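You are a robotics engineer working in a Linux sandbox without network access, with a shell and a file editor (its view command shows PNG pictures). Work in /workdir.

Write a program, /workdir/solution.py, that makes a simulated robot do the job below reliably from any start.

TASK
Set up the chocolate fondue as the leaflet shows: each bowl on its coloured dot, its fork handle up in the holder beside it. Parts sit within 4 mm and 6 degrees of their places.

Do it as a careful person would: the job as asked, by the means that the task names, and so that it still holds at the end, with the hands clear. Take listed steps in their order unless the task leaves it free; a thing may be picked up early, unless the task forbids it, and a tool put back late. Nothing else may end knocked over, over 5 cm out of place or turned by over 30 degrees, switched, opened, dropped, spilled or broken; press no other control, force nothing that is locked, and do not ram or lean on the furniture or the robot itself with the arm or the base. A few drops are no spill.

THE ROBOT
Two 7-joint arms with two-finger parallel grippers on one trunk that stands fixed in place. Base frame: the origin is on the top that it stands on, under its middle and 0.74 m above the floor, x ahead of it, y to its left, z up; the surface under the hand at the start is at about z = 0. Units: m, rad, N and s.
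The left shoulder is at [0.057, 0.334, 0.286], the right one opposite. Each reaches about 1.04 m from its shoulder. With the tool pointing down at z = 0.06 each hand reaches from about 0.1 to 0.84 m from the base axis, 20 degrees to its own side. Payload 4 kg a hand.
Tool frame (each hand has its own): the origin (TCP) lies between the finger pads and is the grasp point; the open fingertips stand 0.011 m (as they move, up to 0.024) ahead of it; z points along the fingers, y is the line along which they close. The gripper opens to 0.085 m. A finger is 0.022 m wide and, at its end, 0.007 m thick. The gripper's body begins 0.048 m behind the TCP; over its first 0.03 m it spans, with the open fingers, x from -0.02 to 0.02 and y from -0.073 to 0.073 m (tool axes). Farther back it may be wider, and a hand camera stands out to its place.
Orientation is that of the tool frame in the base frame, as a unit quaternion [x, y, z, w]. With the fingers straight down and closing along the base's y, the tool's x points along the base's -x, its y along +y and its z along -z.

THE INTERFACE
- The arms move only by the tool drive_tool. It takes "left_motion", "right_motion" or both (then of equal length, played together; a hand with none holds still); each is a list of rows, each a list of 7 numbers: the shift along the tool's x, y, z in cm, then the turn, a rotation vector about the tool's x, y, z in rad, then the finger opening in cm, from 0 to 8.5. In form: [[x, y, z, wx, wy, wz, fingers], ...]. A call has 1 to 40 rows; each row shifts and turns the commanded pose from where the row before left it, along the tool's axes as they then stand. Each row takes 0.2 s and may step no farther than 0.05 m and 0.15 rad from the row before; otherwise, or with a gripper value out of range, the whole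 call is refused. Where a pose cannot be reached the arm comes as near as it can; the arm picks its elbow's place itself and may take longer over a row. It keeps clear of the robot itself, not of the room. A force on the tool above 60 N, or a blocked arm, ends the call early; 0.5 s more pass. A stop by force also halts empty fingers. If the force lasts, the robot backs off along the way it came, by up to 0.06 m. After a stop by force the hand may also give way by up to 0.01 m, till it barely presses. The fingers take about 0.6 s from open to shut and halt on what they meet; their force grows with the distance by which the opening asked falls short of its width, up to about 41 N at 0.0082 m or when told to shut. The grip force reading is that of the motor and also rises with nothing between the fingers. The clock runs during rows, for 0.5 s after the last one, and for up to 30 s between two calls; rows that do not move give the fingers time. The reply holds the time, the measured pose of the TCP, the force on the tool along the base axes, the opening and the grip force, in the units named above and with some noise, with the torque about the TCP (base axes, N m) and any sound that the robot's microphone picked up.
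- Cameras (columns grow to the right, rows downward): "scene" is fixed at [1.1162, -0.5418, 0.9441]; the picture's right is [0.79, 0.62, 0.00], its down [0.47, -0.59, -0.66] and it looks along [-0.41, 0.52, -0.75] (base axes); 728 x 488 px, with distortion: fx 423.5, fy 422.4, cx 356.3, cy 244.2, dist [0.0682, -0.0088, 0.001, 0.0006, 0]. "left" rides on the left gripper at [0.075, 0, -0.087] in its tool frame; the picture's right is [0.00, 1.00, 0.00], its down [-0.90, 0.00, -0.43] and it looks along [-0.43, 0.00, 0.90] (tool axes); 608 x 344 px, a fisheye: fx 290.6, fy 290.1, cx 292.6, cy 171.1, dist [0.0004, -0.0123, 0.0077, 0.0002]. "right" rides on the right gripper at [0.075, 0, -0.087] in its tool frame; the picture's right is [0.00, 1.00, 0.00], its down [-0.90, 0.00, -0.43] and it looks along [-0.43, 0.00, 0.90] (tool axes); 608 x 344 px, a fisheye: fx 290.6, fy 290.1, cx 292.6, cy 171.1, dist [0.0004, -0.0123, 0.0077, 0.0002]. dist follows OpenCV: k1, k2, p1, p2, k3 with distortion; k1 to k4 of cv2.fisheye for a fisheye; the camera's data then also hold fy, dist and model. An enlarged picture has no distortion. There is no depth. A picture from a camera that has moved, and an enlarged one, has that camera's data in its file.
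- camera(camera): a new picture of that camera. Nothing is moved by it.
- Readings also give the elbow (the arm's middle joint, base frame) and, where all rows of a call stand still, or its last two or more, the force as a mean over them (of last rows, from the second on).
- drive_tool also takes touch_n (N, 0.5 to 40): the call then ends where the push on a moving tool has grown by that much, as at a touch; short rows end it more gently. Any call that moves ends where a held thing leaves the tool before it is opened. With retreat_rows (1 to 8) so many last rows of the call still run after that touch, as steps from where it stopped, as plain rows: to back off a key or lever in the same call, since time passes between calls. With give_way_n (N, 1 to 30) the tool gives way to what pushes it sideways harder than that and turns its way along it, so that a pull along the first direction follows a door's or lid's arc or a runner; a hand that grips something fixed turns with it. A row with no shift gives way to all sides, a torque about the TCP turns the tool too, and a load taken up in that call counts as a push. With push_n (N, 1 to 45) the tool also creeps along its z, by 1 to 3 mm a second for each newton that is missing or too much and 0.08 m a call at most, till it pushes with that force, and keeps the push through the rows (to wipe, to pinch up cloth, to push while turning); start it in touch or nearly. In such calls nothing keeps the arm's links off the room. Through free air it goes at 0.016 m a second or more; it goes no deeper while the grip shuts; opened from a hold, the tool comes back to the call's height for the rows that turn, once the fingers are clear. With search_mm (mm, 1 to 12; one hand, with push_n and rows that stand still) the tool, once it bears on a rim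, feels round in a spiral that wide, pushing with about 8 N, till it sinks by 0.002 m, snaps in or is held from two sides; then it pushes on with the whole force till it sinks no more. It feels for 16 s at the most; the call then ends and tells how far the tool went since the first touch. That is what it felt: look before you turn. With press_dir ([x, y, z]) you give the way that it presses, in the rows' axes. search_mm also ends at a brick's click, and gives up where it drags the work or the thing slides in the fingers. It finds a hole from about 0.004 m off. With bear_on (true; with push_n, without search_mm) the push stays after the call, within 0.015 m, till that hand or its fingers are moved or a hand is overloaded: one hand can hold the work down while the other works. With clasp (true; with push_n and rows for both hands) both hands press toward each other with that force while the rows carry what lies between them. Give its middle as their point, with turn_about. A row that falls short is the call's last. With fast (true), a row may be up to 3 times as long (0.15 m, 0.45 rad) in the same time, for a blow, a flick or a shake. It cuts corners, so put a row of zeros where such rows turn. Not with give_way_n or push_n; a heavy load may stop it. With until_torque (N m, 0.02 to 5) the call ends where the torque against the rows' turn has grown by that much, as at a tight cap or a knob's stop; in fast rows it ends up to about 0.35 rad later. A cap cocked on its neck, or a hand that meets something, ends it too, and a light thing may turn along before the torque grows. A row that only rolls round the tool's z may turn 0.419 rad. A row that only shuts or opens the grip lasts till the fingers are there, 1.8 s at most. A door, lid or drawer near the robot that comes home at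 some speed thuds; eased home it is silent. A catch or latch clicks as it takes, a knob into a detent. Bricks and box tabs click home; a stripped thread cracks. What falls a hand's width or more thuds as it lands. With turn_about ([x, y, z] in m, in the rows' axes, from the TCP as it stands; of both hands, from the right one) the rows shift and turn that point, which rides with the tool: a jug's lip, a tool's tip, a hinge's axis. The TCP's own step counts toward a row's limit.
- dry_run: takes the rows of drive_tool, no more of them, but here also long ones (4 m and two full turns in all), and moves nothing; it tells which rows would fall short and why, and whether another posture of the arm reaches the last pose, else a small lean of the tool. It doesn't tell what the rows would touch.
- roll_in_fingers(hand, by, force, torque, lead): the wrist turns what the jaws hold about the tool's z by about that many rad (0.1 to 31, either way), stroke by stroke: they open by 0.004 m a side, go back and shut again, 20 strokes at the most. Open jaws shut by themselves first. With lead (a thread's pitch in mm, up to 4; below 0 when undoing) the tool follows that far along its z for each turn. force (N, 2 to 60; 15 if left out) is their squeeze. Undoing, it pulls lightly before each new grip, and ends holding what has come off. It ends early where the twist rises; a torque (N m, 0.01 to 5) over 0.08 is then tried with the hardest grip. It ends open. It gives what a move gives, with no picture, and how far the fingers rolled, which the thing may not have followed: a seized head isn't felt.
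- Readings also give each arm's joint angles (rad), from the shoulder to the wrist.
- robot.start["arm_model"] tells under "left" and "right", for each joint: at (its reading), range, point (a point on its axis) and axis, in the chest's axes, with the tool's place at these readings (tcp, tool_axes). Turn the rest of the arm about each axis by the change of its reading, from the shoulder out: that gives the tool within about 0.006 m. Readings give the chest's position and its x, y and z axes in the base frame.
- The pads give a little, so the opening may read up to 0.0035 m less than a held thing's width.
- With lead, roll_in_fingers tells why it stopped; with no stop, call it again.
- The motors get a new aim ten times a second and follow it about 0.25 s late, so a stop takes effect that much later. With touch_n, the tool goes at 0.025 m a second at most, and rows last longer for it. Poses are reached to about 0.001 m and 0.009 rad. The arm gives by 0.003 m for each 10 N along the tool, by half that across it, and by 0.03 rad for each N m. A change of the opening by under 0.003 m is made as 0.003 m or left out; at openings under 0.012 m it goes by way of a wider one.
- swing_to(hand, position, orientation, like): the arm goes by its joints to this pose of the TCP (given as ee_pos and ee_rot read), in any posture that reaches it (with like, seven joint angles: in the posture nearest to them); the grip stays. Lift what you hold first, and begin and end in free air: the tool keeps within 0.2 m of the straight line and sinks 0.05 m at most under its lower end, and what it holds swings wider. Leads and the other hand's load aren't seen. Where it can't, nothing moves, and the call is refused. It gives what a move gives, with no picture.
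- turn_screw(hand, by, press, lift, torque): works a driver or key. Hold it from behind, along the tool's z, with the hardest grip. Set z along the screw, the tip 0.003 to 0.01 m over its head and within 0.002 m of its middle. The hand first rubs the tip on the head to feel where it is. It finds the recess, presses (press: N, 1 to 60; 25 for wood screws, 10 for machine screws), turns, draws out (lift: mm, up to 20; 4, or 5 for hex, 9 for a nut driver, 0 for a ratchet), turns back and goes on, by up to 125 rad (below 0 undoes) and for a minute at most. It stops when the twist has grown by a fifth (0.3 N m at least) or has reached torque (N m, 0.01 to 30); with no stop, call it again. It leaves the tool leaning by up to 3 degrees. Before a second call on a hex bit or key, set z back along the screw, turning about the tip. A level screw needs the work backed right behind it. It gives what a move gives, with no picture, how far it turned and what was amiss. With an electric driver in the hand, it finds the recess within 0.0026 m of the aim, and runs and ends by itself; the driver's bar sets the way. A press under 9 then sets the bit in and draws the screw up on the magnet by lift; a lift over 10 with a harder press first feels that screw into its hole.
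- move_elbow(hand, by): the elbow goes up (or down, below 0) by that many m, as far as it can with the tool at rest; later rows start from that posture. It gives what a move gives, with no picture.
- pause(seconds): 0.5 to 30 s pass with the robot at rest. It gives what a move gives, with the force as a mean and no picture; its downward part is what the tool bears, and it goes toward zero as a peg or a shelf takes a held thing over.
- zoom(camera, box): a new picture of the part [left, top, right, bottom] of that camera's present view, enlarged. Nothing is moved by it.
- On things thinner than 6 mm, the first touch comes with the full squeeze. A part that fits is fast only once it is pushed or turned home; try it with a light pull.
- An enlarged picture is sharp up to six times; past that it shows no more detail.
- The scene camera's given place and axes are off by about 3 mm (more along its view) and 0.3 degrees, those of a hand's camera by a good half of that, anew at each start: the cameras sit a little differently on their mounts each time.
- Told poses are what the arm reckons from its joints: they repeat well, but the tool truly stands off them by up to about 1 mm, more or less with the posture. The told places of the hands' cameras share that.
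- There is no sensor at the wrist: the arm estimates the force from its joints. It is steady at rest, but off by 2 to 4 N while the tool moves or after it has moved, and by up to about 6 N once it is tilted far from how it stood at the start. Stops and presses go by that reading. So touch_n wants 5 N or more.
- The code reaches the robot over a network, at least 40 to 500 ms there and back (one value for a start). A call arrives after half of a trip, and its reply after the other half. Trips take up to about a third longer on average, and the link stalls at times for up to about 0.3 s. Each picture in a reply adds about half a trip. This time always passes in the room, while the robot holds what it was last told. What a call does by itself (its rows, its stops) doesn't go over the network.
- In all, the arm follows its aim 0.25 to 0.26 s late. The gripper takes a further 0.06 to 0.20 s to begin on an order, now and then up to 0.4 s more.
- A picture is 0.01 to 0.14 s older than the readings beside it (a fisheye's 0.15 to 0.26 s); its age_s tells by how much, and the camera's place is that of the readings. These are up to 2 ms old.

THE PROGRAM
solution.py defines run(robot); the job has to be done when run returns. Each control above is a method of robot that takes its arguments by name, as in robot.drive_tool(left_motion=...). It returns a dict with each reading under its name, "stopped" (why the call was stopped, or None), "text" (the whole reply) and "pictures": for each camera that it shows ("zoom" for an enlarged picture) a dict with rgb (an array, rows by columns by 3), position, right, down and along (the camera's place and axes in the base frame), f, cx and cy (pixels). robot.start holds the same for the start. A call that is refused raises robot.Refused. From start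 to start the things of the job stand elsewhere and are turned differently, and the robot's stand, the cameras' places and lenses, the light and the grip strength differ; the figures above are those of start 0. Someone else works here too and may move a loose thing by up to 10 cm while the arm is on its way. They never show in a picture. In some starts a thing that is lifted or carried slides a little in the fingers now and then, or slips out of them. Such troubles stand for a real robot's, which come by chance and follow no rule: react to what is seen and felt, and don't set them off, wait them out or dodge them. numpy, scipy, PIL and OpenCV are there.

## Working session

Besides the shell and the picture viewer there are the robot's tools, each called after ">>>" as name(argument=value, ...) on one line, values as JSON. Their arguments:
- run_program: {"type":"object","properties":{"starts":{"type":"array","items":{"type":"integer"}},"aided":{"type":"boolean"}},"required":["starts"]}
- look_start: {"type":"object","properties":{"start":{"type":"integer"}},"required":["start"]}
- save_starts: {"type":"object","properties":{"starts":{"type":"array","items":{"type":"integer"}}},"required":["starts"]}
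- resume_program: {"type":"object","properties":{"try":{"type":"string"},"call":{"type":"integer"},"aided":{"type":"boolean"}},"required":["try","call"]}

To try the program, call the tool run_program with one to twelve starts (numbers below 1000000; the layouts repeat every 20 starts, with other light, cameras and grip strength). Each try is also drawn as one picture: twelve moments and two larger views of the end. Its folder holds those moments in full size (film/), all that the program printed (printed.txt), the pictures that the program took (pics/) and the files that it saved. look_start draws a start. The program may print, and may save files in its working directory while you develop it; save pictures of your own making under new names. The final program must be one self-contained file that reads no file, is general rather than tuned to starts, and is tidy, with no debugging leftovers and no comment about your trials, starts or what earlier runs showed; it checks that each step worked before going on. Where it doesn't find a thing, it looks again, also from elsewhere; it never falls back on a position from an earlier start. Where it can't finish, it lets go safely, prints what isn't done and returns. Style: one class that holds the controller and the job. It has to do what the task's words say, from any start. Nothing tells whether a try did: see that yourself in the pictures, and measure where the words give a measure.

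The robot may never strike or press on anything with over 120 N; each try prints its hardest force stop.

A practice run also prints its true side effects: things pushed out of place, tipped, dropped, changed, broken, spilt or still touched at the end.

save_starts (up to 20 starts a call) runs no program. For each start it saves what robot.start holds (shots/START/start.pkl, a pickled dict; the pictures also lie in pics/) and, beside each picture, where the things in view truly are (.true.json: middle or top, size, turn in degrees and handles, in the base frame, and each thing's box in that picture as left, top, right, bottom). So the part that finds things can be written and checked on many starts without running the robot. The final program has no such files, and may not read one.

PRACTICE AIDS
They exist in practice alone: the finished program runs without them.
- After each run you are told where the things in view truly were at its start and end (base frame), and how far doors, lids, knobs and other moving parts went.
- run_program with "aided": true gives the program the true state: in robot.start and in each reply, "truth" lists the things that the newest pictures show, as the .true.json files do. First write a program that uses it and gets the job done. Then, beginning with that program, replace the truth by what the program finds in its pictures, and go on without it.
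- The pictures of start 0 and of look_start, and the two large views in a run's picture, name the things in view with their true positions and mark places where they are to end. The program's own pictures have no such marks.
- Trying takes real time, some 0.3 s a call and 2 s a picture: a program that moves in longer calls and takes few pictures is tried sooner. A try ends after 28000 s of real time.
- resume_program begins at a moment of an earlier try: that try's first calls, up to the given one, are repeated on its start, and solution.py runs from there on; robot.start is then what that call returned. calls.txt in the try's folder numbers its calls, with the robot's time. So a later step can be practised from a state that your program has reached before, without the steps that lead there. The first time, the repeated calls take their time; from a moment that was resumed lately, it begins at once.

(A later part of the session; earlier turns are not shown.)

```bash
cd /workdir; cat src/e_job.py
```

```text
# ---------------------------------------------------------------- the controller and the job

HOVER = 0.07        # the hand looks at a part from so far before it grips
LIFT = 0.055        # and lifts it straight up by so much
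ROOM = 0.015        # kept around the hand and its load on the way
SAG = 0.02          # kept under the load besides, since it may slide in the fingers
FULL_OPENING = 0.085
LONGEST_REACH = 0.724
PARKING = np.array([0.42, 0.42, 0.32])


class Fondue:
    """Keeps a model of what stands on the table, plans the arms' ways through it, and does the job."""

    def __init__(self, robot):
        start = robot.start
        chest = axes_pose(start["chest position"], start["chest axes"])
        self.robot = robot
        self.tool, self.angles, self.width, self.force = {}, {}, {}, {}
        self.note(start)
        self.arm = {hand: make_arm(start["arm_model"][hand], chest) for hand in HANDS}
        self.told_mount = {hand: invert(self.tool[hand]) @ told_pose(start["pictures"][hand]) for hand in HANDS}
        self.mount = dict(self.told_mount)
        self.cast = {hand: colour_cast(start["pictures"][hand]["rgb"]) for hand in HANDS}
        self.opening = {hand: FULL_OPENING for hand in HANDS}
        self.held = {hand: None for hand in HANDS}
        self.grasp = {}         # the held part's pose in the tool's axes
        self.pose = {}          # where each thing that isn't held was last seen
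        self.row = along(0, 0.5)
        self.keep_out = [(TABLE, along(2, TALLEST * MM))]
        self.done = set()
        self.missed = set()     # not seen again where it was
        self.facing = {}        # the heading of a flat side of each standing fork's head
        self.grips_tried = {}   # how often each hand has used each grip on a part
        self.rightings = dict.fromkeys(FORKS, 0)
        self.random = np.random.default_rng(0)

    # ------------------------------------------------------------ moving

    def note(self, reply):
        for hand in HANDS:
            turn = Rotation.from_quat(reply[hand + "_ee_rot"]).as_rotvec()
            self.tool[hand] = rigid(reply[hand + "_ee_pos"], turn)
            self.angles[hand] = np.array(reply[hand + "_joint angles"])
            self.width[hand] = reply[hand + "_grip_width"]
            self.force[hand] = reply[hand + "_contact_force"]
        return reply["stopped"]

    def act(self, hand, control, /, **arguments):
        """Move a hand by one of the robot's controls. Tells why it stopped early, or None."""
        stopped, name = self.note(control(**arguments)), self.held[hand]
        if name and (self.width[hand] < PARTS[name]["width"] - 0.0045 or "left the tool" in (stopped or "")):
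            self.pose[name], self.held[hand] = self.held_pose(hand), None
            self.missed.add(name)
            raise RuntimeError(f"the {name} slipped out")
        return stopped

    def drive(self, hand, path, **options):
        """Send the tool along poses, one a row."""
        steps = invert(np.concatenate([self.tool[hand][None], path[:-1]])) @ path
        rows = np.c_[100 * steps[:, :3, 3], turn_of(steps), np.full(len(path), 100 * self.opening[hand])].tolist()
        for first in range(0, len(rows), 40):
            stopped = self.act(hand, self.robot.drive_tool, **{hand + "_motion": rows[first:first + 40]}, **options)
            if stopped:
                return stopped
        return None

    def swing_through(self, hand, steps):
        """Send the arm through rows of joint angles."""
        for angles, pose in zip(steps, forward(self.arm[hand], steps)[0]):
            stopped = self.act(hand, self.robot.swing_to, hand=hand, position=pose[:3, 3].tolist(),
                               orientation=Rotation.from_rotvec(turn_of(pose)).as_quat().tolist(), like=angles.tolist())
            if stopped:
                return stopped
        return None

    def straight(self, hand, goal, pace=0.02, **options):
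        return self.drive(hand, stretch(self.tool[hand], goal, pace), **options)

    def set_fingers(self, hand, opening):
        if opening != self.opening[hand]:
            self.opening[hand] = opening
            self.drive(hand, self.tool[hand][None])

    def held_pose(self, hand):
        return self.tool[hand] @ self.grasp[self.held[hand]]

    def solids(self, hand, without=None):
        """All known things that a hand may run into, or that may hide something from it."""
        other = OTHER[hand]
        found = [(POLE, np.eye(4)), (make_solid(boxes=hand_boxes(self.width[other])), self.tool[other])]
        own, corners = (links(self.arm[each], self.angles[each][None])[0][0] for each in (hand, other))
        for a, b in [own[:2], *zip(corners, corners[1:])]:
            found.append((make_solid([(0, 0, 0, 48, -20, length(b - a) / MM + 20)]), pointing(a, b - a)))
        found += [(SHAPES[name], pose) for name, pose in self.pose.items() if name != without]
        if self.held[other] not in (None, without):
            found.append((SHAPES[self.held[other]], self.held_pose(other)))
        return found

    def clearance(self, hand, poses, width=None, without=None):
        """The least gap between the gripper and anything else, for each tool pose."""
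        balls = hand_balls(self.width[hand] if width is None else width)
        return (gaps(self.keep_out + self.solids(hand, without), apply(poses, balls[:, :3])) - balls[:, 3]).min(-1)

    def way_gaps(self, hand, poses):
        """The same for the gripper together with its load, also if that should sag."""
        least, name = self.clearance(hand, poses), self.held[hand]
        for sag in (0, SAG) if name else ():
            balls = PARTS[name]["balls"]
            centres = apply(along(2, -sag) @ poses @ self.grasp[name], balls[:, :3])
            gap = gaps(self.keep_out + self.solids(hand), centres) - balls[:, 3]
            least = np.minimum(least, gap.min(-1) + sag / 2)
        return least

    def link_gaps(self, hand, angles):
        """The same for the arm's links, for rows of joint angles."""
        return gaps(self.keep_out + self.solids(hand), links(self.arm[hand], angles)[1]).min(1) - 0.042

    def wrist_reach(self, hand, poses):
        return poses[..., :3, 3] - 0.31 * poses[..., :3, 2] - self.arm[hand]["points"][1]

    def awkwardness(self, hand, poses):
        """A cost for tool poses that stretch or fold the arm or twist the wrist; endless out of reach."""
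        wrist = self.wrist_reach(hand, poses)
        reach = length(wrist)
        outward = (poses[..., :2, 0] * wrist[..., :2]).sum(-1) / length(wrist[..., :2])
        cost = np.interp(reach, [0.25, 0.33, 0.4, 0.69, 0.73], [6, 0.7, 0, 0, 2.4]) + 2 * np.maximum(-0.4 - outward, 0)
        return np.where(reach < LONGEST_REACH, cost, np.inf)

    def nearer_hand(self, point):
        """The hand whose shoulder is nearer to a point, unless it is too near."""
        reach = {hand: length((point - self.arm[hand]["points"][1])[:2]) for hand in HANDS}
        return min(HANDS, key=lambda hand: reach[hand] + (reach[hand] < 0.27))

    def effort(self, hand, poses):
        """A cost for the way to tool poses, higher where the direct way would strain the arm."""
        flat = poses.reshape(-1, 4, 4)
        angles = np.tile(self.angles[hand], (len(flat), 1))
        for _ in range(12):
            angles = approach(self.arm[hand], angles, flat)[0]
        distance, angle = apart(self.tool[hand], poses)
        return 2 * distance + 0.25 * angle + np.clip(8 * (strain(angles) - 0.9), 0, 1.2).reshape(distance.shape)

    def raised(self, hand, pose, height):
        """A tool pose lifted to a height, and moved toward or from the shoulder as far as the arm needs."""
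        pose = along(2, max(height - pose[2, 3], 0)) @ pose
        wrist = self.wrist_reach(hand, pose)
        least, most = np.sqrt(np.maximum(np.array([0.3, 0.705]) ** 2 - wrist[2] ** 2, 0.01)) / length(wrist[:2])
        return rigid([*wrist[:2] * (np.clip(1, least, most) - 1), 0]) @ pose

    def ways(self, hand, goal):
        """Ways to a tool pose, the plainest first: straight, by ever greater heights, then with a change of posture."""
        start, arm = self.tool[hand], self.arm[hand]
        pace = 0.03 if self.held[hand] else 0.045
        heights = max(start[2, 3], goal[2, 3]) + np.array([0, 0.03, 0.06, 0.1, 0.15, 0.21, 0.28])
        corners = [(start, goal)] + [(self.raised(hand, start, z), self.raised(hand, goal, z)) for z in heights[heights < 0.5]]
        ramps = [(stretch(start, first, pace), stretch(last, goal, pace)) for first, last in corners]
        for (first, last), (up, down) in zip(corners, ramps):
            for long_way in (False, True):
                yield [np.concatenate([up, stretch(first, last, pace, long_way), down])]
        ends = postures(arm, goal)
        for (up, down), end in itertools.product(ramps, ends):
            before, after = follow(arm, self.angles[hand], up), follow(arm, end, down[::-1])
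            if before is not None and after is not None:
                yield [up, swing(arm, before[-1], after[-1]), down]

    def route(self, hand, goal, room=ROOM, most_strain=1.0):
        """A free way to a tool pose that the arm can follow, or None.

        Further poses may come with the goal, which the arm must be able to go on to from there.
        Near its ends, a way needs no more room than there is at those ends.
        """
        arm, sequel = self.arm[hand], goal.reshape(-1, 4, 4)
        for way in self.ways(hand, sequel[0]):
            trail = trace(arm, self.angles[hand], way)
            if trail is None or strain(trail[-1]) > most_strain:
                continue
            gap = self.link_gaps(hand, trail)
            if gap.min() < min(room, gap[0] - 0.002) or not self.can_go_on(hand, trail[-1], sequel, room):
                continue
            path = refined(forward(arm, trail)[0])
            gap = self.way_gaps(hand, path)
            gone = np.r_[0, np.cumsum(np.dot([1, 0.1], apart(path[:-1], path[1:])))]
            ends = np.minimum(gap[0] + 6 * room * gone, gap[-1] + 6 * room * (gone[-1] - gone))
            if (gap > np.minimum(room, ends) - 0.002).all():
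                return way
        return None

    def can_go_on(self, hand, angles, poses, room):
        """Whether an arm can go on from a posture through some tool poses, with room around its links."""
        trail = follow(self.arm[hand], angles, refined(poses))
        return trail is not None and self.link_gaps(hand, trail).min() > room

    def take_way(self, hand, goals):
        """Go to the first of some tool poses to which there is a way. Tells which one it was, or None."""
        for room, most_strain in ((ROOM, 1.0), (ROOM, np.inf), (ROOM / 3, np.inf)):
            for index, goal in enumerate(goals):
                way = self.route(hand, goal, room, most_strain)
                if way:
                    self.go(hand, way)
                    return index
            self.raise_elbow(hand)
        return None

    def seek_way(self, hand, goals):
        """The same, if need be after the other hand has made room, after a step aside, or by way of the parking place."""
        index, other = self.take_way(hand, goals), OTHER[hand]
        remedies = [lambda: self.withdraw(other), lambda: self.step_aside(hand, goals), lambda: self.withdraw(hand)]
        for remedy in remedies[1:] if self.held[other] else remedies:
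            if index is None and len(goals):
                remedy()
                index = self.take_way(hand, goals)
        return index

    def travel(self, hand, goals):
        index = self.seek_way(hand, goals)
        if index is None:
            raise RuntimeError(f"the {hand} arm finds no free way")
        return index

    def withdraw(self, hand):
        """Take a hand to its parking place, if there is a way."""
        if not self.is_parked(hand) and self.take_way(hand, self.parking(hand)) is None:
            self.step_aside(hand, self.parking(hand))
            self.take_way(hand, self.parking(hand))

    def step_aside(self, hand, goals):
        """Make a short move to where an arm has more room; if possible, one after which there is a way to a goal."""
        start, steps = self.tool[hand], []
        for shift in self.random.normal(size=(90, 3)) * self.random.uniform(0.03, 0.1, (90, 1)):
            path = stretch(start, rigid(shift) @ start, 0.012)
            trail = follow(self.arm[hand], self.angles[hand], path)
            if trail is not None:
                gap = np.minimum(self.way_gaps(hand, path), self.link_gaps(hand, trail))
                if gap.min() > min(gap[0], ROOM) - 0.002:
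                    steps.append((self.awkwardness(hand, path[-1]) - 30 * gap[-1], path, trail[-1]))
        steps = sorted(steps, key=lambda step: step[0])[:12]
        helpful = (path for _, path, angles in steps if self.has_way_from(hand, path[-1], angles, goals[:3]))
        if steps:
            self.drive(hand, next(helpful, steps[0][1]), touch_n=12)

    def has_way_from(self, hand, pose, angles, goals):
        """Whether an arm would find a way to one of some goals if it stood otherwise."""
        now = self.tool[hand], self.angles[hand]
        self.tool[hand], self.angles[hand] = pose, angles
        found = any(self.route(hand, goal, ROOM, np.inf) for goal in goals)
        self.tool[hand], self.angles[hand] = now
        return found

    def go(self, hand, way):
        for stage in way:
            stopped = self.swing_through(hand, stage) if is_swing(stage) else self.drive(hand, stage)
            if stopped or not is_swing(stage) and apart(self.tool[hand], stage[-1])[0] > 0.01:
                raise RuntimeError(f"the {hand} arm was held up on its way ({stopped})")

    def raise_elbow(self, hand):
        """Bring an elbow that has drifted outward back up."""
        if abs(self.angles[hand][2]) > 0.5:
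            try:
                self.note(self.robot.move_elbow(hand=hand, by=0.3))
            except self.robot.Refused:
                pass

    def parking(self, hand):
        """Tool poses out of the way, the nearest first."""
        spots = rigid(PARKING * [1, SIDE[hand], 1]) @ about(2, full_turn(12)) @ DOWN
        return spots[np.argsort(self.awkwardness(hand, spots) + self.effort(hand, spots))[:6]]

    def is_parked(self, hand):
        return length(self.tool[hand][:3, 3] - PARKING * [1, SIDE[hand], 1]) < 0.03

    def park(self, hand):
        if not self.is_parked(hand):
            self.travel(hand, self.parking(hand))
            self.raise_elbow(hand)

    # ------------------------------------------------------------ looking

    def picture(self, hand, point=None, radius=None):
        """A hand camera's picture: all of it, or enlarged to so many metres around a point."""
        lens = self.robot.start["pictures"][hand]
        if radius is None:
            picture = self.robot.camera(camera=hand)["pictures"][hand]
< truncated lines 286-599 >
...iews, name, tall)
        views.append(self.picture(hand, points.mean(0), 0.12 if tall else 0.1))

    def measure_held(self, hand, name, mouth, from_outside):
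        """See how the part sits in the fingers, and the board below it. Tells whether both were there.

        The hand's own camera doesn't see a fork's foot, and can't tell a leg's slide from its lean.
        """
        shape, pose, views = SHAPES[name], self.held_pose(hand), []
        foot = apply(invert(self.mount[hand]), self.grasp[name][None, :3, 3])[0]
        from_outside = from_outside or foot[1] > 0.25 * foot[2]
        if from_outside:
            height = min(shape["high"][2], 0.1) / MM
            points = np.vstack([apply(pose, rod(0, height, 5) * MM), [mouth] * 2, mouth - [0, 0, 0.01]])
            for _ in range(2):
                self.watch(OTHER[hand], name, points, views)
            spread = np.array([0.003, 0.002, 0.002, 0.03, 0.04, 0.015])
        else:
            views.append(self.picture(hand, pose[:3, 3], 0.07 + shape["high"][0]))
            droop = 0.04 if name in ("ring", "pot") else 0.012
            spread = np.array([0.002, 0.0007, 0.002, droop, 0.03, droop])
        wide = np.maximum(2 * spread, [0.01, 0, 0.012, 0, 0.15, 0])
        find = self.locate(name, views, pose, spread, wide, self.tool[hand] @ along(2, 0.015))
        seen = find["edge"] > 0.52 and (from_outside or shape is not LEG or apart(pose, find["pose"])[0] < 0.003)
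        if seen:
            self.grasp[name] = invert(self.tool[hand]) @ find["pose"]
        return self.measure_board(views) and seen

    def carry(self, hand, name):
        """Bring the part over its place. Tells by which of its turns it goes in."""
        moves = self.placing_moves(name, self.place_of(name) @ invert(self.grasp[name]))
        order = cheapest(self.crowding(hand, name, moves) + self.effort(hand, moves[:, 0]), 8)
        return order[self.travel(hand, moves[order])]

    def lower(self, hand, goal, heights, force):
        """Go down to some heights over a tool pose, one after the other, until something is touched."""
        return any(self.straight(hand, along(2, height) @ goal, 0.003, touch_n=force) for height in heights)

    def put(self, hand, name):
        """Bring the held part into its place."""
        depth, unseen, failures, turn = PARTS[name]["depth"], 0, 0, self.carry(hand, name)
        for _ in range(9):
            expected = self.place_of(name)[turn] @ invert(self.grasp[name])
            mouth = self.place_of(name)[turn][:3, 3] + [0, 0, depth]
            if not self.measure_held(hand, name, mouth, (unseen + failures // 2) % 2):
                unseen += 1
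                turn = self.carry(hand, name)
                continue
            goal = self.place_of(name)[turn] @ invert(self.grasp[name])
            distance, angle = apart(expected, goal)
            if distance > 0.008 or angle > 0.1:
                turn = self.carry(hand, name)
                continue
            last = 0.008 if name in FORKS else -0.009
            self.lower(hand, goal, [depth + 0.014, depth + 0.008, depth + 0.004, last], min(8 + 2 * failures, 12))
            if self.tool[hand][2, 3] < goal[2, 3] + (0.016 if name in FORKS else min(0.45 * depth, 0.004)):
                return goal
            failures += 1
            self.rise(hand, goal[2, 3] + depth + SAG - self.tool[hand][2, 3])
        raise RuntimeError(f"the {name} doesn't go into its place")

    def stand_fork(self, hand, name, goal):
        """Let a fork go so that it leans toward the hand, and ease it upright with the shut fingertips."""
        leaning, behind, upright = fork_moves(goal, (goal @ self.grasp[name])[:3, 3])
        self.straight(hand, along(2, 0.004) @ leaning, 0.003)
        self.lower(hand, leaning, [-0.008], 8)
        self.let_go(hand)
        self.facing[name] = heading(upright[:3, 3] - behind[:3, 3])
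        self.straight(hand, behind, 0.01)
        self.set_fingers(hand, 0)
        self.straight(hand, upright, 0.003)
        self.pose[name] = self.place_of(name)[0]
        self.straight(hand, drawn_back(upright), 0.01)

    def right_fork(self, name):
        """Ease a fork that leans in its holder upright with the insides of the open fingers. Tells which hand."""
        self.rightings[name] += 1
        lean = self.pose[name][:3, 2] * [1, 1, 0]
        if length(lean) > 0.1 or name not in self.facing:
            self.facing[name] = heading(lean)
        way = self.facing[name] * (-1 if self.facing[name] @ lean > 0 else 1)
        bearing, play = np.arctan2(way[1], way[0]) + np.pi / 2, 9 * MM
        grips = np.array([grip(160, 12, tilt, 0, bearing, flip) for tilt in np.arange(-4, 5) * 0.3 for flip in (0, np.pi)])
        around = rigid(self.pose[name][:3, 3] + 0.16 * lean) @ grips
        pushes = rigid(np.outer([1.5 * MM - FORK_LEANING - play, FORK_UPRIGHT + play, FORK_UPRIGHT], way)) @ grips[:, None]
        moves = np.concatenate([around[:, None] @ along(2, [-0.045, 0]), rigid(self.place_of(name)[0, :3, 3]) @ pushes], 1)
        first = self.nearer_hand(self.pose[name][:3, 3])
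        for hand in (first, OTHER[first]):
            self.park(OTHER[hand])
            order = cheapest(self.crowding(hand, name, moves) + self.effort(hand, moves[:, 0]), 8)
            if len(order):
                break
        choice = order[self.travel(hand, moves[order])]
        self.set_fingers(hand, FULL_OPENING)
        if not self.measure_board([self.picture(hand, self.place_of(name)[0, :3, 3] + [0, 0, 0.03], 0.13)]):
            raise RuntimeError("the board is not where it was")
        self.set_fingers(hand, 0.012 + 2 * play)
        if self.straight(hand, around[choice], 0.005, touch_n=7):
            raise RuntimeError(f"the fingers don't go around the {name}")
        for push in pushes[choice]:
            self.straight(hand, rigid(self.place_of(name)[0, :3, 3]) @ push, 0.003)
        self.pose[name] = self.place_of(name)[0]
        self.straight(hand, self.tool[hand] @ along(2, -0.045), 0.01)
        return hand

    def let_go(self, hand):
        """Open the fingers as far as what is between them needs, and draw them back."""
        name, opening = self.held[hand], min(max(self.opening[hand], self.width[hand] + 0.006), FULL_OPENING)
        if name:
            self.pose[name], self.held[hand] = self.held_pose(hand), None
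            opening = PARTS[name]["opening"] + 0.012 * (self.tool[hand][2, 2] > -0.5)
        self.set_fingers(hand, opening)
        self.straight(hand, drawn_back(self.tool[hand]), 0.012)

    def misfit(self, name):
        """How far the middle of a part is from its place, and by how much it leans."""
        off = invert(self.place_of(name)) @ self.pose[name]
        off = off[np.argmin(length(turn_of(off)))]
        middle = np.array([0, 0, SHAPES[name]["high"][2] / 2])
        shift = apply(off, middle[None])[0] - middle
        return length(shift * [1, 1, 0.4 if name in FORKS else 1]), np.arccos(min(off[2, 2], 1))

    def is_placed(self, name):
        distance, lean = self.misfit(name)
        if name in FORKS:
            ease = np.clip((self.rightings[name] - 1) / 4, 0, 1)
            return lean < 0.025 + 0.025 * ease and distance < 0.0032 + 0.0008 * ease
        return lean < 0.07 and distance < 0.0035

    def locate_standing(self, name, views, pose):
        shape = SHAPES[name]
        spread, wide = leeway(shape, pose, 0.002, 0.002, 0.03, 0.03), leeway(shape, pose, 0.007, 0.004, 0.12, 0.3)
        return self.locate(name, views, pose, spread, wide, pose @ along(2, PARTS[name]["depth"]))

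    def check(self, hand, name):
        """Look from two or three sides whether a part stands in its place."""
        views = []
        for count in (1, 2, 3):
            self.watch(hand, name, apply(self.pose[name], SHAPES[name]["edges"][::8, :3]), views)
            if count == 1:
                continue
            self.measure_board(views)
            find = self.locate_standing(name, views, self.pose[name])
            if is_seen(find):
                self.pose[name] = find["pose"]
                if self.is_placed(name):
                    return
        if not is_seen(find):
            self.missed.add(name)
        raise RuntimeError(f"the {name} doesn't stand in its place")

    # ------------------------------------------------------------ the job

    def stopovers(self, hand):
        """Tool poses that set the held part on a free spot of the table: upright if the grip suits that, else on its side."""
        name = self.held[hand]
        grasp, balls = self.grasp[name], PARTS[name]["balls"]
        upright = wrap(np.pi - np.arctan2(grasp[0, 2], grasp[2, 2]))
        slender = SHAPES[name]["high"][2] > 0.08
        lean = upright if abs(upright) < (0.55 if slender else 0.95) else upright - np.sign(upright) * np.pi / 2
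        tool = DOWN @ about(1, lean)
        centres = apply(tool @ grasp, balls[:, :3])
        tool = rigid([*-centres[:, :2].mean(0), (balls[:, 3] - centres[:, 2]).max()]) @ tool
        spots = np.array([[x, y, 0] for x in np.linspace(-0.22, 0.14, 7) for y in np.linspace(-0.39, 0.39, 14)])
        tools = (self.row @ rigid(spots)[:, None] @ about(2, full_turn(8)) @ tool).reshape(-1, 4, 4)
        centres = apply(tools @ grasp, balls[:, :3])
        gap = (gaps(self.keep_out[1:] + self.solids(hand), centres) - balls[:, 3]).min(-1)
        free = (gap > 0.02) & (apply(invert(self.row), centres)[..., 0].max(-1) < 0.17)
        tools, gap = tools[free], gap[free]
        cost = self.crowding(hand, name, np.stack([along(2, LIFT) @ tools, tools], 1)) + self.effort(hand, tools) - 20 * gap
        return tools[cheapest(cost, 30)]

    def set_down(self, hand):
        """Put the held part on the table, to be taken anew with a better grip; with no way there, straight down."""
        name = self.held[hand]
        self.withdraw(OTHER[hand])
        goals, every = self.stopovers(hand), np.ones(len(PARTS[name]["grips"]), bool)
        placing = self.placing_costs(hand, name, every)[1].min(0)
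        cost = [(self.picking_costs(hand, name, goal @ self.grasp[name])[1] + placing).min() for goal in goals]
        goals = goals[cheapest(np.minimum(cost, 30) + 0.05 * np.arange(len(goals)), 8)]
        self.seek_way(hand, np.stack([along(2, LIFT) @ goals, goals], 1))
        self.lower(hand, self.tool[hand], [-self.tool[hand][2, 3]], 8)
        self.let_go(hand)
        self.missed.add(name)

    def recover(self):
        """Put down what is held, and draw the hands out of the work."""
        for hand in HANDS:
            if self.held[hand]:
                self.set_down(hand)
            elif self.clearance(hand, self.tool[hand][None])[0] < 0.004:
                self.let_go(hand)

    def attempt(self, what, step, times):
        """Try a step until it works. Tells whether it did."""
        for _ in range(times):
            try:
                self.recover()
                step()
                return True
            except (RuntimeError, self.robot.Refused) as trouble:
                print(f"{what}: {trouble}")
        return False

    def map_room(self):
        """Find the board and the leaflet behind it, and with them the room that the arms may use."""
        self.find("board")
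        if "leaflet" in self.pose:
            return
        board = self.pose["board"]
        self.row = board @ about(2, np.pi * (board[:3, 0] @ board[:3, 3] < 0))
        backdrop, foot = self.row @ along(0, -0.1) @ LEAFLET_REST, self.row @ along(0, -0.16)
        self.keep_out = [(TABLE, np.eye(4)), (TABLE_ENDS, self.row), (BACKDROP, backdrop)]
        first = self.nearer_hand(board[:3, 3])
        for hand in (first, OTHER[first]):
            self.park(OTHER[hand])
            views = self.survey(hand, (backdrop @ rigid([0.07, 0, 0.005]))[:3, 3])
            find = self.measure("leaflet", views, foot @ LEAFLET_REST, [0.025, 0.08, 0.002, 0.003, 0.005, 0.12], foot)
            if is_seen(find) and find["edge"] > 0.7:
                self.pose["leaflet"] = find["pose"]
                self.keep_out.pop()
                return

    def get_ready(self):
        self.map_room()
        for hand in HANDS:
            self.park(OTHER[hand])
            self.raise_elbow(hand)
            self.calibrate(hand)
            point = apply(self.row, np.array([[0.07, 0.33 * SIDE[hand], 0.02]]))[0]
            views = self.survey(hand, point)
            for name in KITS[hand]:
                self.spot(name, views, point, astray=False)

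    def install(self, name):
        """Bring a part to its place, unless it seems to be there already, and check it."""
        if name in self.missed or name not in self.pose:
            self.find(name)
        if self.is_placed(name):
            hand = self.nearer_hand(self.pose[name][:3, 3])
            self.park(OTHER[hand])
        elif name in FORKS and apart(self.place_of(name)[0], self.pose[name])[0] < 0.008:
            hand = self.right_fork(name)
        else:
            hand = self.take(name)
            self.rise(hand, LIFT)
            goal = self.put(hand, name)
            if name in FORKS:
                self.stand_fork(hand, name, goal)
                hand = OTHER[hand]
            else:
                self.let_go(hand)
        self.check(hand, name)
        self.done.add(name)

    def install_all(self):
        """Install the parts in their order. The forks begin on the right, as the hand reaches in from the left."""
        forks = sorted(FORKS, key=lambda name: self.place_of(name)[0, :3, 3] @ self.row[:3, :3] @ [-0.1, 1, 0])
        for name in [name for name in PARTS if name not in FORKS] + forks:
            if name not in self.done and self.done.issuperset(PARTS[name]["needs"]):
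                self.attempt(name, lambda: self.install(name), 10 if name in FORKS else 7)

    def review(self):
        """Look over the board once more, and count as undone what may have left its place since."""
        self.park("left")
        views = self.survey("right", self.pose["board"][:3, 3] + [0, 0, 0.06], 0.38)
        self.measure_board(views)
        for name in self.done.intersection(list(PARTS)[5:]):
            find = self.locate_standing(name, views, self.pose[name])
            distance = length(middle_of(SHAPES[name], find["pose"]) - middle_of(SHAPES[name], self.pose[name]))
            if find["shown"] > 0.5 and (not is_seen(find) or distance > 0.003):
                self.done.remove(name)

    def work(self):
        if self.attempt("getting ready", self.get_ready, 3):
            self.install_all()
            self.attempt("looking it over", self.review, 2)
            self.install_all()
        for hand in HANDS:
            self.attempt(f"clearing the {hand} hand", lambda: self.park(hand), 3)
        undone = [name for name in PARTS if name not in self.done]
        print("Not done: " + ", ".join(undone) if undone else "The fondue is set up.")


def run(robot):
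    Fondue(robot).work()
```

```bash
cd /workdir; sed -n 278,602p src/e_job.py
```

```text
    # ------------------------------------------------------------ looking

    def picture(self, hand, point=None, radius=None):
        """A hand camera's picture: all of it, or enlarged to so many metres around a point."""
        lens = self.robot.start["pictures"][hand]
        if radius is None:
            picture = self.robot.camera(camera=hand)["pictures"][hand]
        else:
            ahead = apply(invert(self.tool[hand] @ self.mount[hand]), point[None])[0]
            size = np.array(lens["rgb"].shape[1::-1])
            half = np.clip(lens["f"] * np.arctan2(radius, length(ahead)), 52, size[1] / 2)
            centre = np.clip(pixels(lens, ahead), half, size - half)
            box = np.r_[centre - half, centre + half].astype(int).tolist()
            picture = self.robot.zoom(camera=hand, box=box)["pictures"]["zoom"]
        self.tool[hand] = told_pose(picture) @ invert(self.told_mount[hand])
        view = dict(picture, hand=hand, pose=self.tool[hand] @ self.mount[hand], cast=self.cast[hand], maps={},
                    blur=0.7 if radius is None else 1.0)
        view["free"] = hand_mask(view, self.width[hand], self.mount[hand])
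        return view

    def sight_lines(self, hand, eyes, points, name, screens=()):
        """Which of the points of a thing can be seen from each eye, with all else in the way."""
        solids = [*screens, *self.solids(hand, name)]
        if self.held[hand] not in (None, name):
            solids.append((SHAPES[self.held[hand]], self.held_pose(hand)))
        rays = eyes[..., None, :] - points
        reach = length(rays)[..., None]
        steps = np.minimum(np.r_[2:30:2.5, 30:260:7] * MM, 0.9 * reach) / reach
        return gaps(solids, points[:, None] + steps[..., None] * rays[..., None, :], 0.002).min(-1) > 0

    def measure(self, name, views, guess, spread, pivot=None):
        """Fit a thing near a guess, leaving out what other things hide of it."""
        shape, trimmed = SHAPES[name], []
        for view in views:
            points = apply(guess, outline(shape, view, (invert(view["pose"]) @ guess)[None])[0][0])
            trimmed.append(dict(view, in_sight=self.sight_lines(view["hand"], view["pose"][:3, 3], points, name)))
        return fit(shape, trimmed, guess, spread, pivot)

    def go_and_look(self, hand, points, distance, unlike=(), name=None, sideways=False):
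        """Bring a camera to where it sees the points, from another side than in the earlier views."""
        point = points.mean(0)
        leans = (-0.6, -0.3, 1.0, 1.25) if sideways else (-0.3, 0, 0.2, 0.45)
        tools = (about(2, full_turn(18))[:, None] @ DOWN @ about(1, np.array(leans))).reshape(-1, 4, 4)
        sights = (tools @ self.mount[hand] @ about(0, 0.17))[:, :3, 2]
        eyes = point - distance * sights
        tools[:, :3, 3] = eyes - apply(tools, self.mount[hand][None, :3, 3])[:, 0]
        cost = self.awkwardness(hand, tools) + self.effort(hand, tools)
        cost[self.clearance(hand, tools, FULL_OPENING) < ROOM] = np.inf
        cost += 8 * (1 - self.sight_lines(hand, eyes, points, name, self.keep_out[1:]).mean(-1))
        for view in unlike:
            earlier = point - view["pose"][:3, 3]
            if sideways:
                cost += 8 * np.maximum(abs(np.cos(np.arctan2(*sights.T[:2]) - np.arctan2(*earlier[:2]))) - 0.5, 0)
            else:
                cost += 12 * np.maximum(0.5 - length(sights - earlier / length(earlier)), 0)
        self.travel(hand, tools[cheapest(cost, 10)])
        self.set_fingers(hand, FULL_OPENING)

    def move_board(self, pose):
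        """Note where the board is; the parts on it go along."""
        back = invert(self.pose.get("board", pose))
        self.pose["board"] = pose
        for name in PARTS.keys() & self.pose.keys():
            if (abs((back @ self.pose[name])[:2, 3]) < BOARD["high"][:2]).all():
                self.pose[name] = pose @ back @ self.pose[name]

    def refit_fallen(self, name, views, pose):
        """Further fits of a part that may be propped up on something; a leg may also lie the other way round."""
        shape, finds = SHAPES[name], []
        tilt = 0.15 if shape["high"][2] > 0.08 else 0.3
        for guess in (pose, pose @ LEG_REVERSED) if shape is LEG and pose[2, 2] < 0.8 else (pose,):
            for size in (1, 0.5):
                finds.append(self.measure(name, views, guess, size * leeway(shape, guess, 0.007, 0.007, tilt, tilt)))
                guess = finds[-1]["pose"]
        return [dict(find, score=find["score"] - 0.03) for find in finds]

    def merit(self, name, views, find, astray):
        """How far a find is to be trusted: not at all for a like part seen again, or a fallen one seen from one side."""
        shape, pose = SHAPES[name], find["pose"]
        middle, upward = middle_of(shape, pose), pose[2, 2]
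        alike = [(shape, self.pose[other]) for other in self.pose.keys() - self.missed - {name} if SHAPES[other] is shape]
        if not is_seen(find) or gaps(alike, middle) < (0.025 if upward > 0.7 else 0.003):
            return 0
        if not astray:
            return find["score"]
        sunk = gaps([(TABLE, np.eye(4)), (BOARD, self.pose["board"])], middle) < 0.0015
        if sunk or find["sides"] < 2 and upward < 0.995:
            return 0
        pin = np.mean([paint_score(LEG_PIN, view, pose[None]) for view in views]) if shape is LEG else 0
        return find["score"] + 0.15 * find["shown"] + pin

    def spot(self, name, views, point, astray=True):
        """Search the pictures for a thing around a point, and note its pose. Tells how well it fits; 0 if it isn't there.

        A part that is astray may be on the table, a tray or the board, or in its place.
        """
        shape, finds, astray = SHAPES[name], [], astray and name in PARTS
        heights = (0.003, 0.018) if astray else (0.017,) if name in FORKS else (0.005,) if name in PARTS else (0.0,)
        rests = [] if name in FORKS else [(np.eye(4), 1 if shape["round"] else 72)]
        if not rests or astray and name not in ("ring", "pot"):
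            rests.append((along(2, shape["high"][0]) @ about(1, np.pi / 2), 36))
        if astray and shape is LEG:
            rests.append((LEG_PROPPED, 36))
        if astray and self.done.issuperset(PARTS[name]["needs"]):
            finds.append(self.locate_standing(name, views, self.place_of(name)[0]))
        for view in views:
            for (rest, turns), height in itertools.product(rests, heights):
                for pose in scan(shape, view, along(2, height) @ rest, full_turn(turns), point):
                    finds.append(self.measure(name, views, pose, leeway(shape, pose, 0.004, 0.005, 0.03, 0.04)))
                    if astray and finds[-1]["paint"] > 0.35 and finds[-1]["sides"] > 1:
                        finds += self.refit_fallen(name, views, finds[-1]["pose"])
            merits = [self.merit(name, views, find, astray) for find in finds]
            best = finds[np.argmax(merits)] if any(merits) else None
            if best and (best["score"] > 1 or not astray or view is views[-1]):
                if name == "board":
                    self.move_board(best["pose"])
                self.pose[name] = best["pose"]
                self.missed.discard(name)
                return best["score"]
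        return 0

    def survey(self, hand, point, distance=0.3):
        """Two pictures of the table around a point, from different sides."""
        views = []
        for _ in range(2):
            self.go_and_look(hand, np.array([point]), distance, views)
            views.append(self.picture(hand))
        return views

    def find(self, name):
        """Look for a thing where it was last, and then over all of the table until it shows clearly."""
        last, doubtful = middle_of(SHAPES[name], self.pose.get(name, self.row)), {}
        spots = apply(self.row, np.array([[x, y, 0] for x in (-0.03, 0.12) for y in (-0.42, -0.21, 0, 0.21, 0.42)]))
        for x, y, _ in [last, *spots[np.argsort(length(spots - last))]]:
            point = np.array([x, y, 0.02])
            hand = self.nearer_hand(point)
            hand = OTHER[hand] if self.held[hand] else hand
            if not self.held[OTHER[hand]]:
                self.park(OTHER[hand])
            score = self.spot(name, self.survey(hand, point, 0.41 if name == "board" else 0.3), point)
            if score > 0.83:
                return
            if score:
                doubtful[score] = self.pose[name]
        if not doubtful:
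            raise RuntimeError(f"the {name} is nowhere to be seen")
        self.pose[name] = doubtful[max(doubtful)]

    def calibrate(self, hand):
        """Find how a camera sits on its mount, from pictures of the board with the hand turned three ways."""
        board, views, finds = self.pose["board"], [], []
        outward = board[:3, 3] - self.arm[hand]["points"][1]
        turns = np.array([-1.7, 0, 1.7]) * (-1 if self.angles[hand][6] > 0 else 1)
        for turn, height in zip(turns + np.arctan2(outward[1], outward[0]) + np.pi, (0.13, 0.24, 0.13)):
            self.travel(hand, [self.raised(hand, rigid(board[:3, 3]) @ about(2, turn) @ DOWN, height)])
            views.append(self.picture(hand, board[:3, 3], 0.2))
            finds.append(self.measure("board", views[-1:], board, [0.005, 0.005, 0.004, 0.005, 0.005, 0.02]))
        if not all(map(is_seen, finds)):
            raise RuntimeError("the board is not where it was")
        board, fix = fit_mount(views, [find["pose"] for find in finds])
        self.mount[hand] = self.mount[hand] @ fix
        self.move_board(board)

    def locate(self, name, views, guess, spread, wide, pivot=None):
        """Fit a thing within a spread of a guess; or within a wide one, if it fits clearly better there."""
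        near = self.measure(name, views, guess, spread, pivot)
        far = self.measure(name, views, guess, wide, pivot) if near["edge"] < 0.75 else near
        if far["score"] > near["score"] + 0.06:
            return self.measure(name, views, far["pose"], spread, pivot)
        return near

    def measure_board(self, views):
        """Bring the board's pose up to date, as far as it shows, or look for it. Tells whether it has stayed put."""
        before, spread = self.pose["board"], np.array([0.002, 0.002, 0.001, 0.002, 0.002, 0.008])
        find = self.measure("board", views, before, spread)
        if find["shown"] > 0.1 and find["edge"] < 1.3 * min(find["shown"], 0.3):
            self.find("board")
        elif find["shown"] > 0.2:
            self.move_board(find["pose"])
        return apart(before, self.pose["board"])[0] < 0.004

    def still_there(self, name, view):
        """Whether a picture shows a thing where it is thought to be, or None if it can't tell.

        A lying leg is judged by its outline alone, since the ground may be as dark as it is.
        """
        shape, pose = SHAPES[name], self.pose[name]
        find = self.measure(name, [view], pose, leeway(shape, pose, 0.002, 0.001, 0.006, 0.025))
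        if is_seen(dict(find, paint=1) if shape is LEG and pose[2, 2] < 0.7 else find):
            self.pose[name] = find["pose"]
            return True
        return None if find["shown"] < 0.6 else False

    # ------------------------------------------------------------ picking

    def place_of(self, name):
        """The poses in which a part is in its place."""
        return self.pose["board"] @ PARTS[name]["place"] @ PARTS[name]["turns"]

    def crowding(self, hand, name, moves):
        """A cost for each series of tool poses that has the fingers around a part, both open and shut."""
        cost = self.awkwardness(hand, moves).max(-1)
        in_reach = np.isfinite(cost)
        gap, shut = (self.clearance(hand, moves[in_reach], PARTS[name][key], name).min(-1) for key in ("opening", "width"))
        free = (gap > -1.5 * MM) & (shut > -2.5 * MM)
        cost[in_reach] += np.where(free, 3 * np.exp(-gap / 0.003) + np.exp(-gap / 0.015), np.inf)
        return cost

    def placing_moves(self, name, places):
        """The tool poses that belong to putting a part in at some tool poses, from the one above it on."""
        moves = [along(2, up) @ places for up in (PARTS[name]["depth"] + SAG + 0.008, 0.02, 0)]
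        if name in FORKS:
            leaning, behind, _ = fork_moves(places, self.place_of(name)[0, :3, 3])
            return np.stack([*moves, leaning, drawn_back(leaning), behind], -3)
        return np.stack([*moves, drawn_back(places)], -3)

    def placing_costs(self, hand, name, styles):
        """The moves that put a part in its place and their costs, by the part's turn and the grip's style."""
        moves = self.placing_moves(name, self.place_of(name)[:, None] @ PARTS[name]["grips"])
        cost = np.full(moves.shape[:2], np.inf)
        cost[:, styles] = self.crowding(hand, name, moves[:, styles])
        return moves, cost

    def picking_costs(self, hand, name, pose):
        """The same for taking a part from a pose."""
        part = PARTS[name]
        picks = pose @ part["turns"][:, None] @ part["grips"]
        moves = np.stack([picks @ along(2, -HOVER), picks @ along(2, -0.02), picks, along(2, LIFT) @ picks], -3)
        askew = abs(picks[..., 2, 1])
        cost = np.where((askew < 0.55) & (picks[..., 2, 2] < -0.55), part["costs"] + 15 * askew, np.inf)
        usable = np.isfinite(cost)
        cost[usable] += self.crowding(hand, name, moves[usable])
        usable = np.isfinite(cost)
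        cost[usable] += np.where(self.clearance(hand, moves[usable, 0], FULL_OPENING) > 0.004, 0, np.inf)
        return moves, cost

    def plan_pick(self, hand, name, room, most):
        """A grip on a part and the way to it, or None.

        The part can be put in its place from that grip at no more than the given cost, if one is given.
        """
        moves, cost = self.picking_costs(hand, name, self.pose[name])
        usable = np.isfinite(cost)
        if not usable.any():
            return None
        cost[usable] += self.effort(hand, moves[usable, 0])
        cost += 2 * self.grips_tried.get((hand, name), 0)
        if most:
            places, place_cost = self.placing_costs(hand, name, np.isfinite(cost).any(0))
            place_cost[place_cost > most] = np.inf
            cost += place_cost.min(0)
        for turn, style in zip(*np.unravel_index(cheapest(cost, 12), cost.shape)):
            if not most or any(self.can_go_on(hand, angles, end, room)
                               for end in places[cheapest(place_cost[:, style], 8), style]
                               for angles in postures(self.arm[hand], end[0])):
                way = self.route(hand, moves[turn, style], room, 1.0 if room == ROOM else np.inf)
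                if way:
                    return turn, style, way
        return None

    def reach_for(self, name):
        """Bring a hand over a part and see that it is there. Gives the hand and the grip."""
        for _ in range(4):
            if name in self.missed or name not in self.pose:
                self.find(name)
            first = self.nearer_hand(middle_of(SHAPES[name], self.pose[name]))
            hands = sorted((first, OTHER[first]), key=lambda hand: np.sum(self.grips_tried.get((hand, name), 0)) // 2)
            demands = (ROOM, 3.5), (ROOM, np.inf), (ROOM / 3, np.inf), (ROOM / 3, None)
            for (room, most), hand in itertools.product(demands, hands):
                self.park(OTHER[hand])
                self.raise_elbow(hand)
                plan = self.plan_pick(hand, name, room, most)
                if plan:
                    break
            else:
                self.missed.add(name)
                raise RuntimeError(f"there is no room to grip the {name}")
            turn, style, way = plan
            self.go(hand, way)
            self.set_fingers(hand, FULL_OPENING)
            middle = middle_of(SHAPES[name], self.pose[name])
            view = self.picture(hand, middle, 0.12)
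            near = [other for other in PARTS if other in self.pose and other not in self.done | self.missed
                    and length(middle_of(SHAPES[other], self.pose[other]) - middle) < 0.12]
            seen = {other: self.still_there(other, view) for other in near}
            gone = [other for other in near if seen[other] is False or other == name and not seen[other]]
            if not gone:
                self.grips_tried.setdefault((hand, name), np.zeros(len(PARTS[name]["grips"])))[style] += 1
                return hand, PARTS[name]["turns"][turn] @ PARTS[name]["grips"][style]
            self.missed.update(gone)
            views = self.survey(hand, middle * [1, 1, 0] + [0, 0, 0.02])
            for other in [kit[0] for kit in KITS.values() if name in kit] + gone:
                self.spot(other, views, middle)
        raise RuntimeError(f"the {name} doesn't stay where it was seen")

    def take(self, name):
        """Close a hand on a part. Tells which hand."""
        part = PARTS[name]
        hand, held_at = self.reach_for(name)
        goal = self.pose[name] @ held_at
        self.set_fingers(hand, part["opening"])
        blocked = self.straight(hand, goal @ along(2, -0.03)) or any(
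            self.straight(hand, goal @ along(2, -back), 0.004, touch_n=9) for back in (0.012, 0))
        if not blocked or apart(self.tool[hand], goal)[0] < 0.002:
            self.set_fingers(hand, part["squeeze"])
        if abs(self.width[hand] - part["width"]) > 0.004:
            self.missed.add(name)
            raise RuntimeError(f"the fingers didn't close on the {name}")
        self.grasp[name] = invert(goal) @ self.pose.pop(name)
        self.held[hand] = name
        return hand

    def rise(self, hand, height):
        self.straight(hand, along(2, height) @ self.tool[hand], 0.012)

    # ------------------------------------------------------------ placing

    def watch(self, hand, name, points, views):
        """Add a close picture of some points of a part, from a new side."""
        tall = name in FORKS or name == self.held[OTHER[hand]]
        self.go_and_look(hand, points, 0.27 if tall else 0.2, views, name, tall)
        views.append(self.picture(hand, points.mean(0), 0.12 if tall else 0.1))

    def measure_held(self, hand, name, mouth, from_outside):
```

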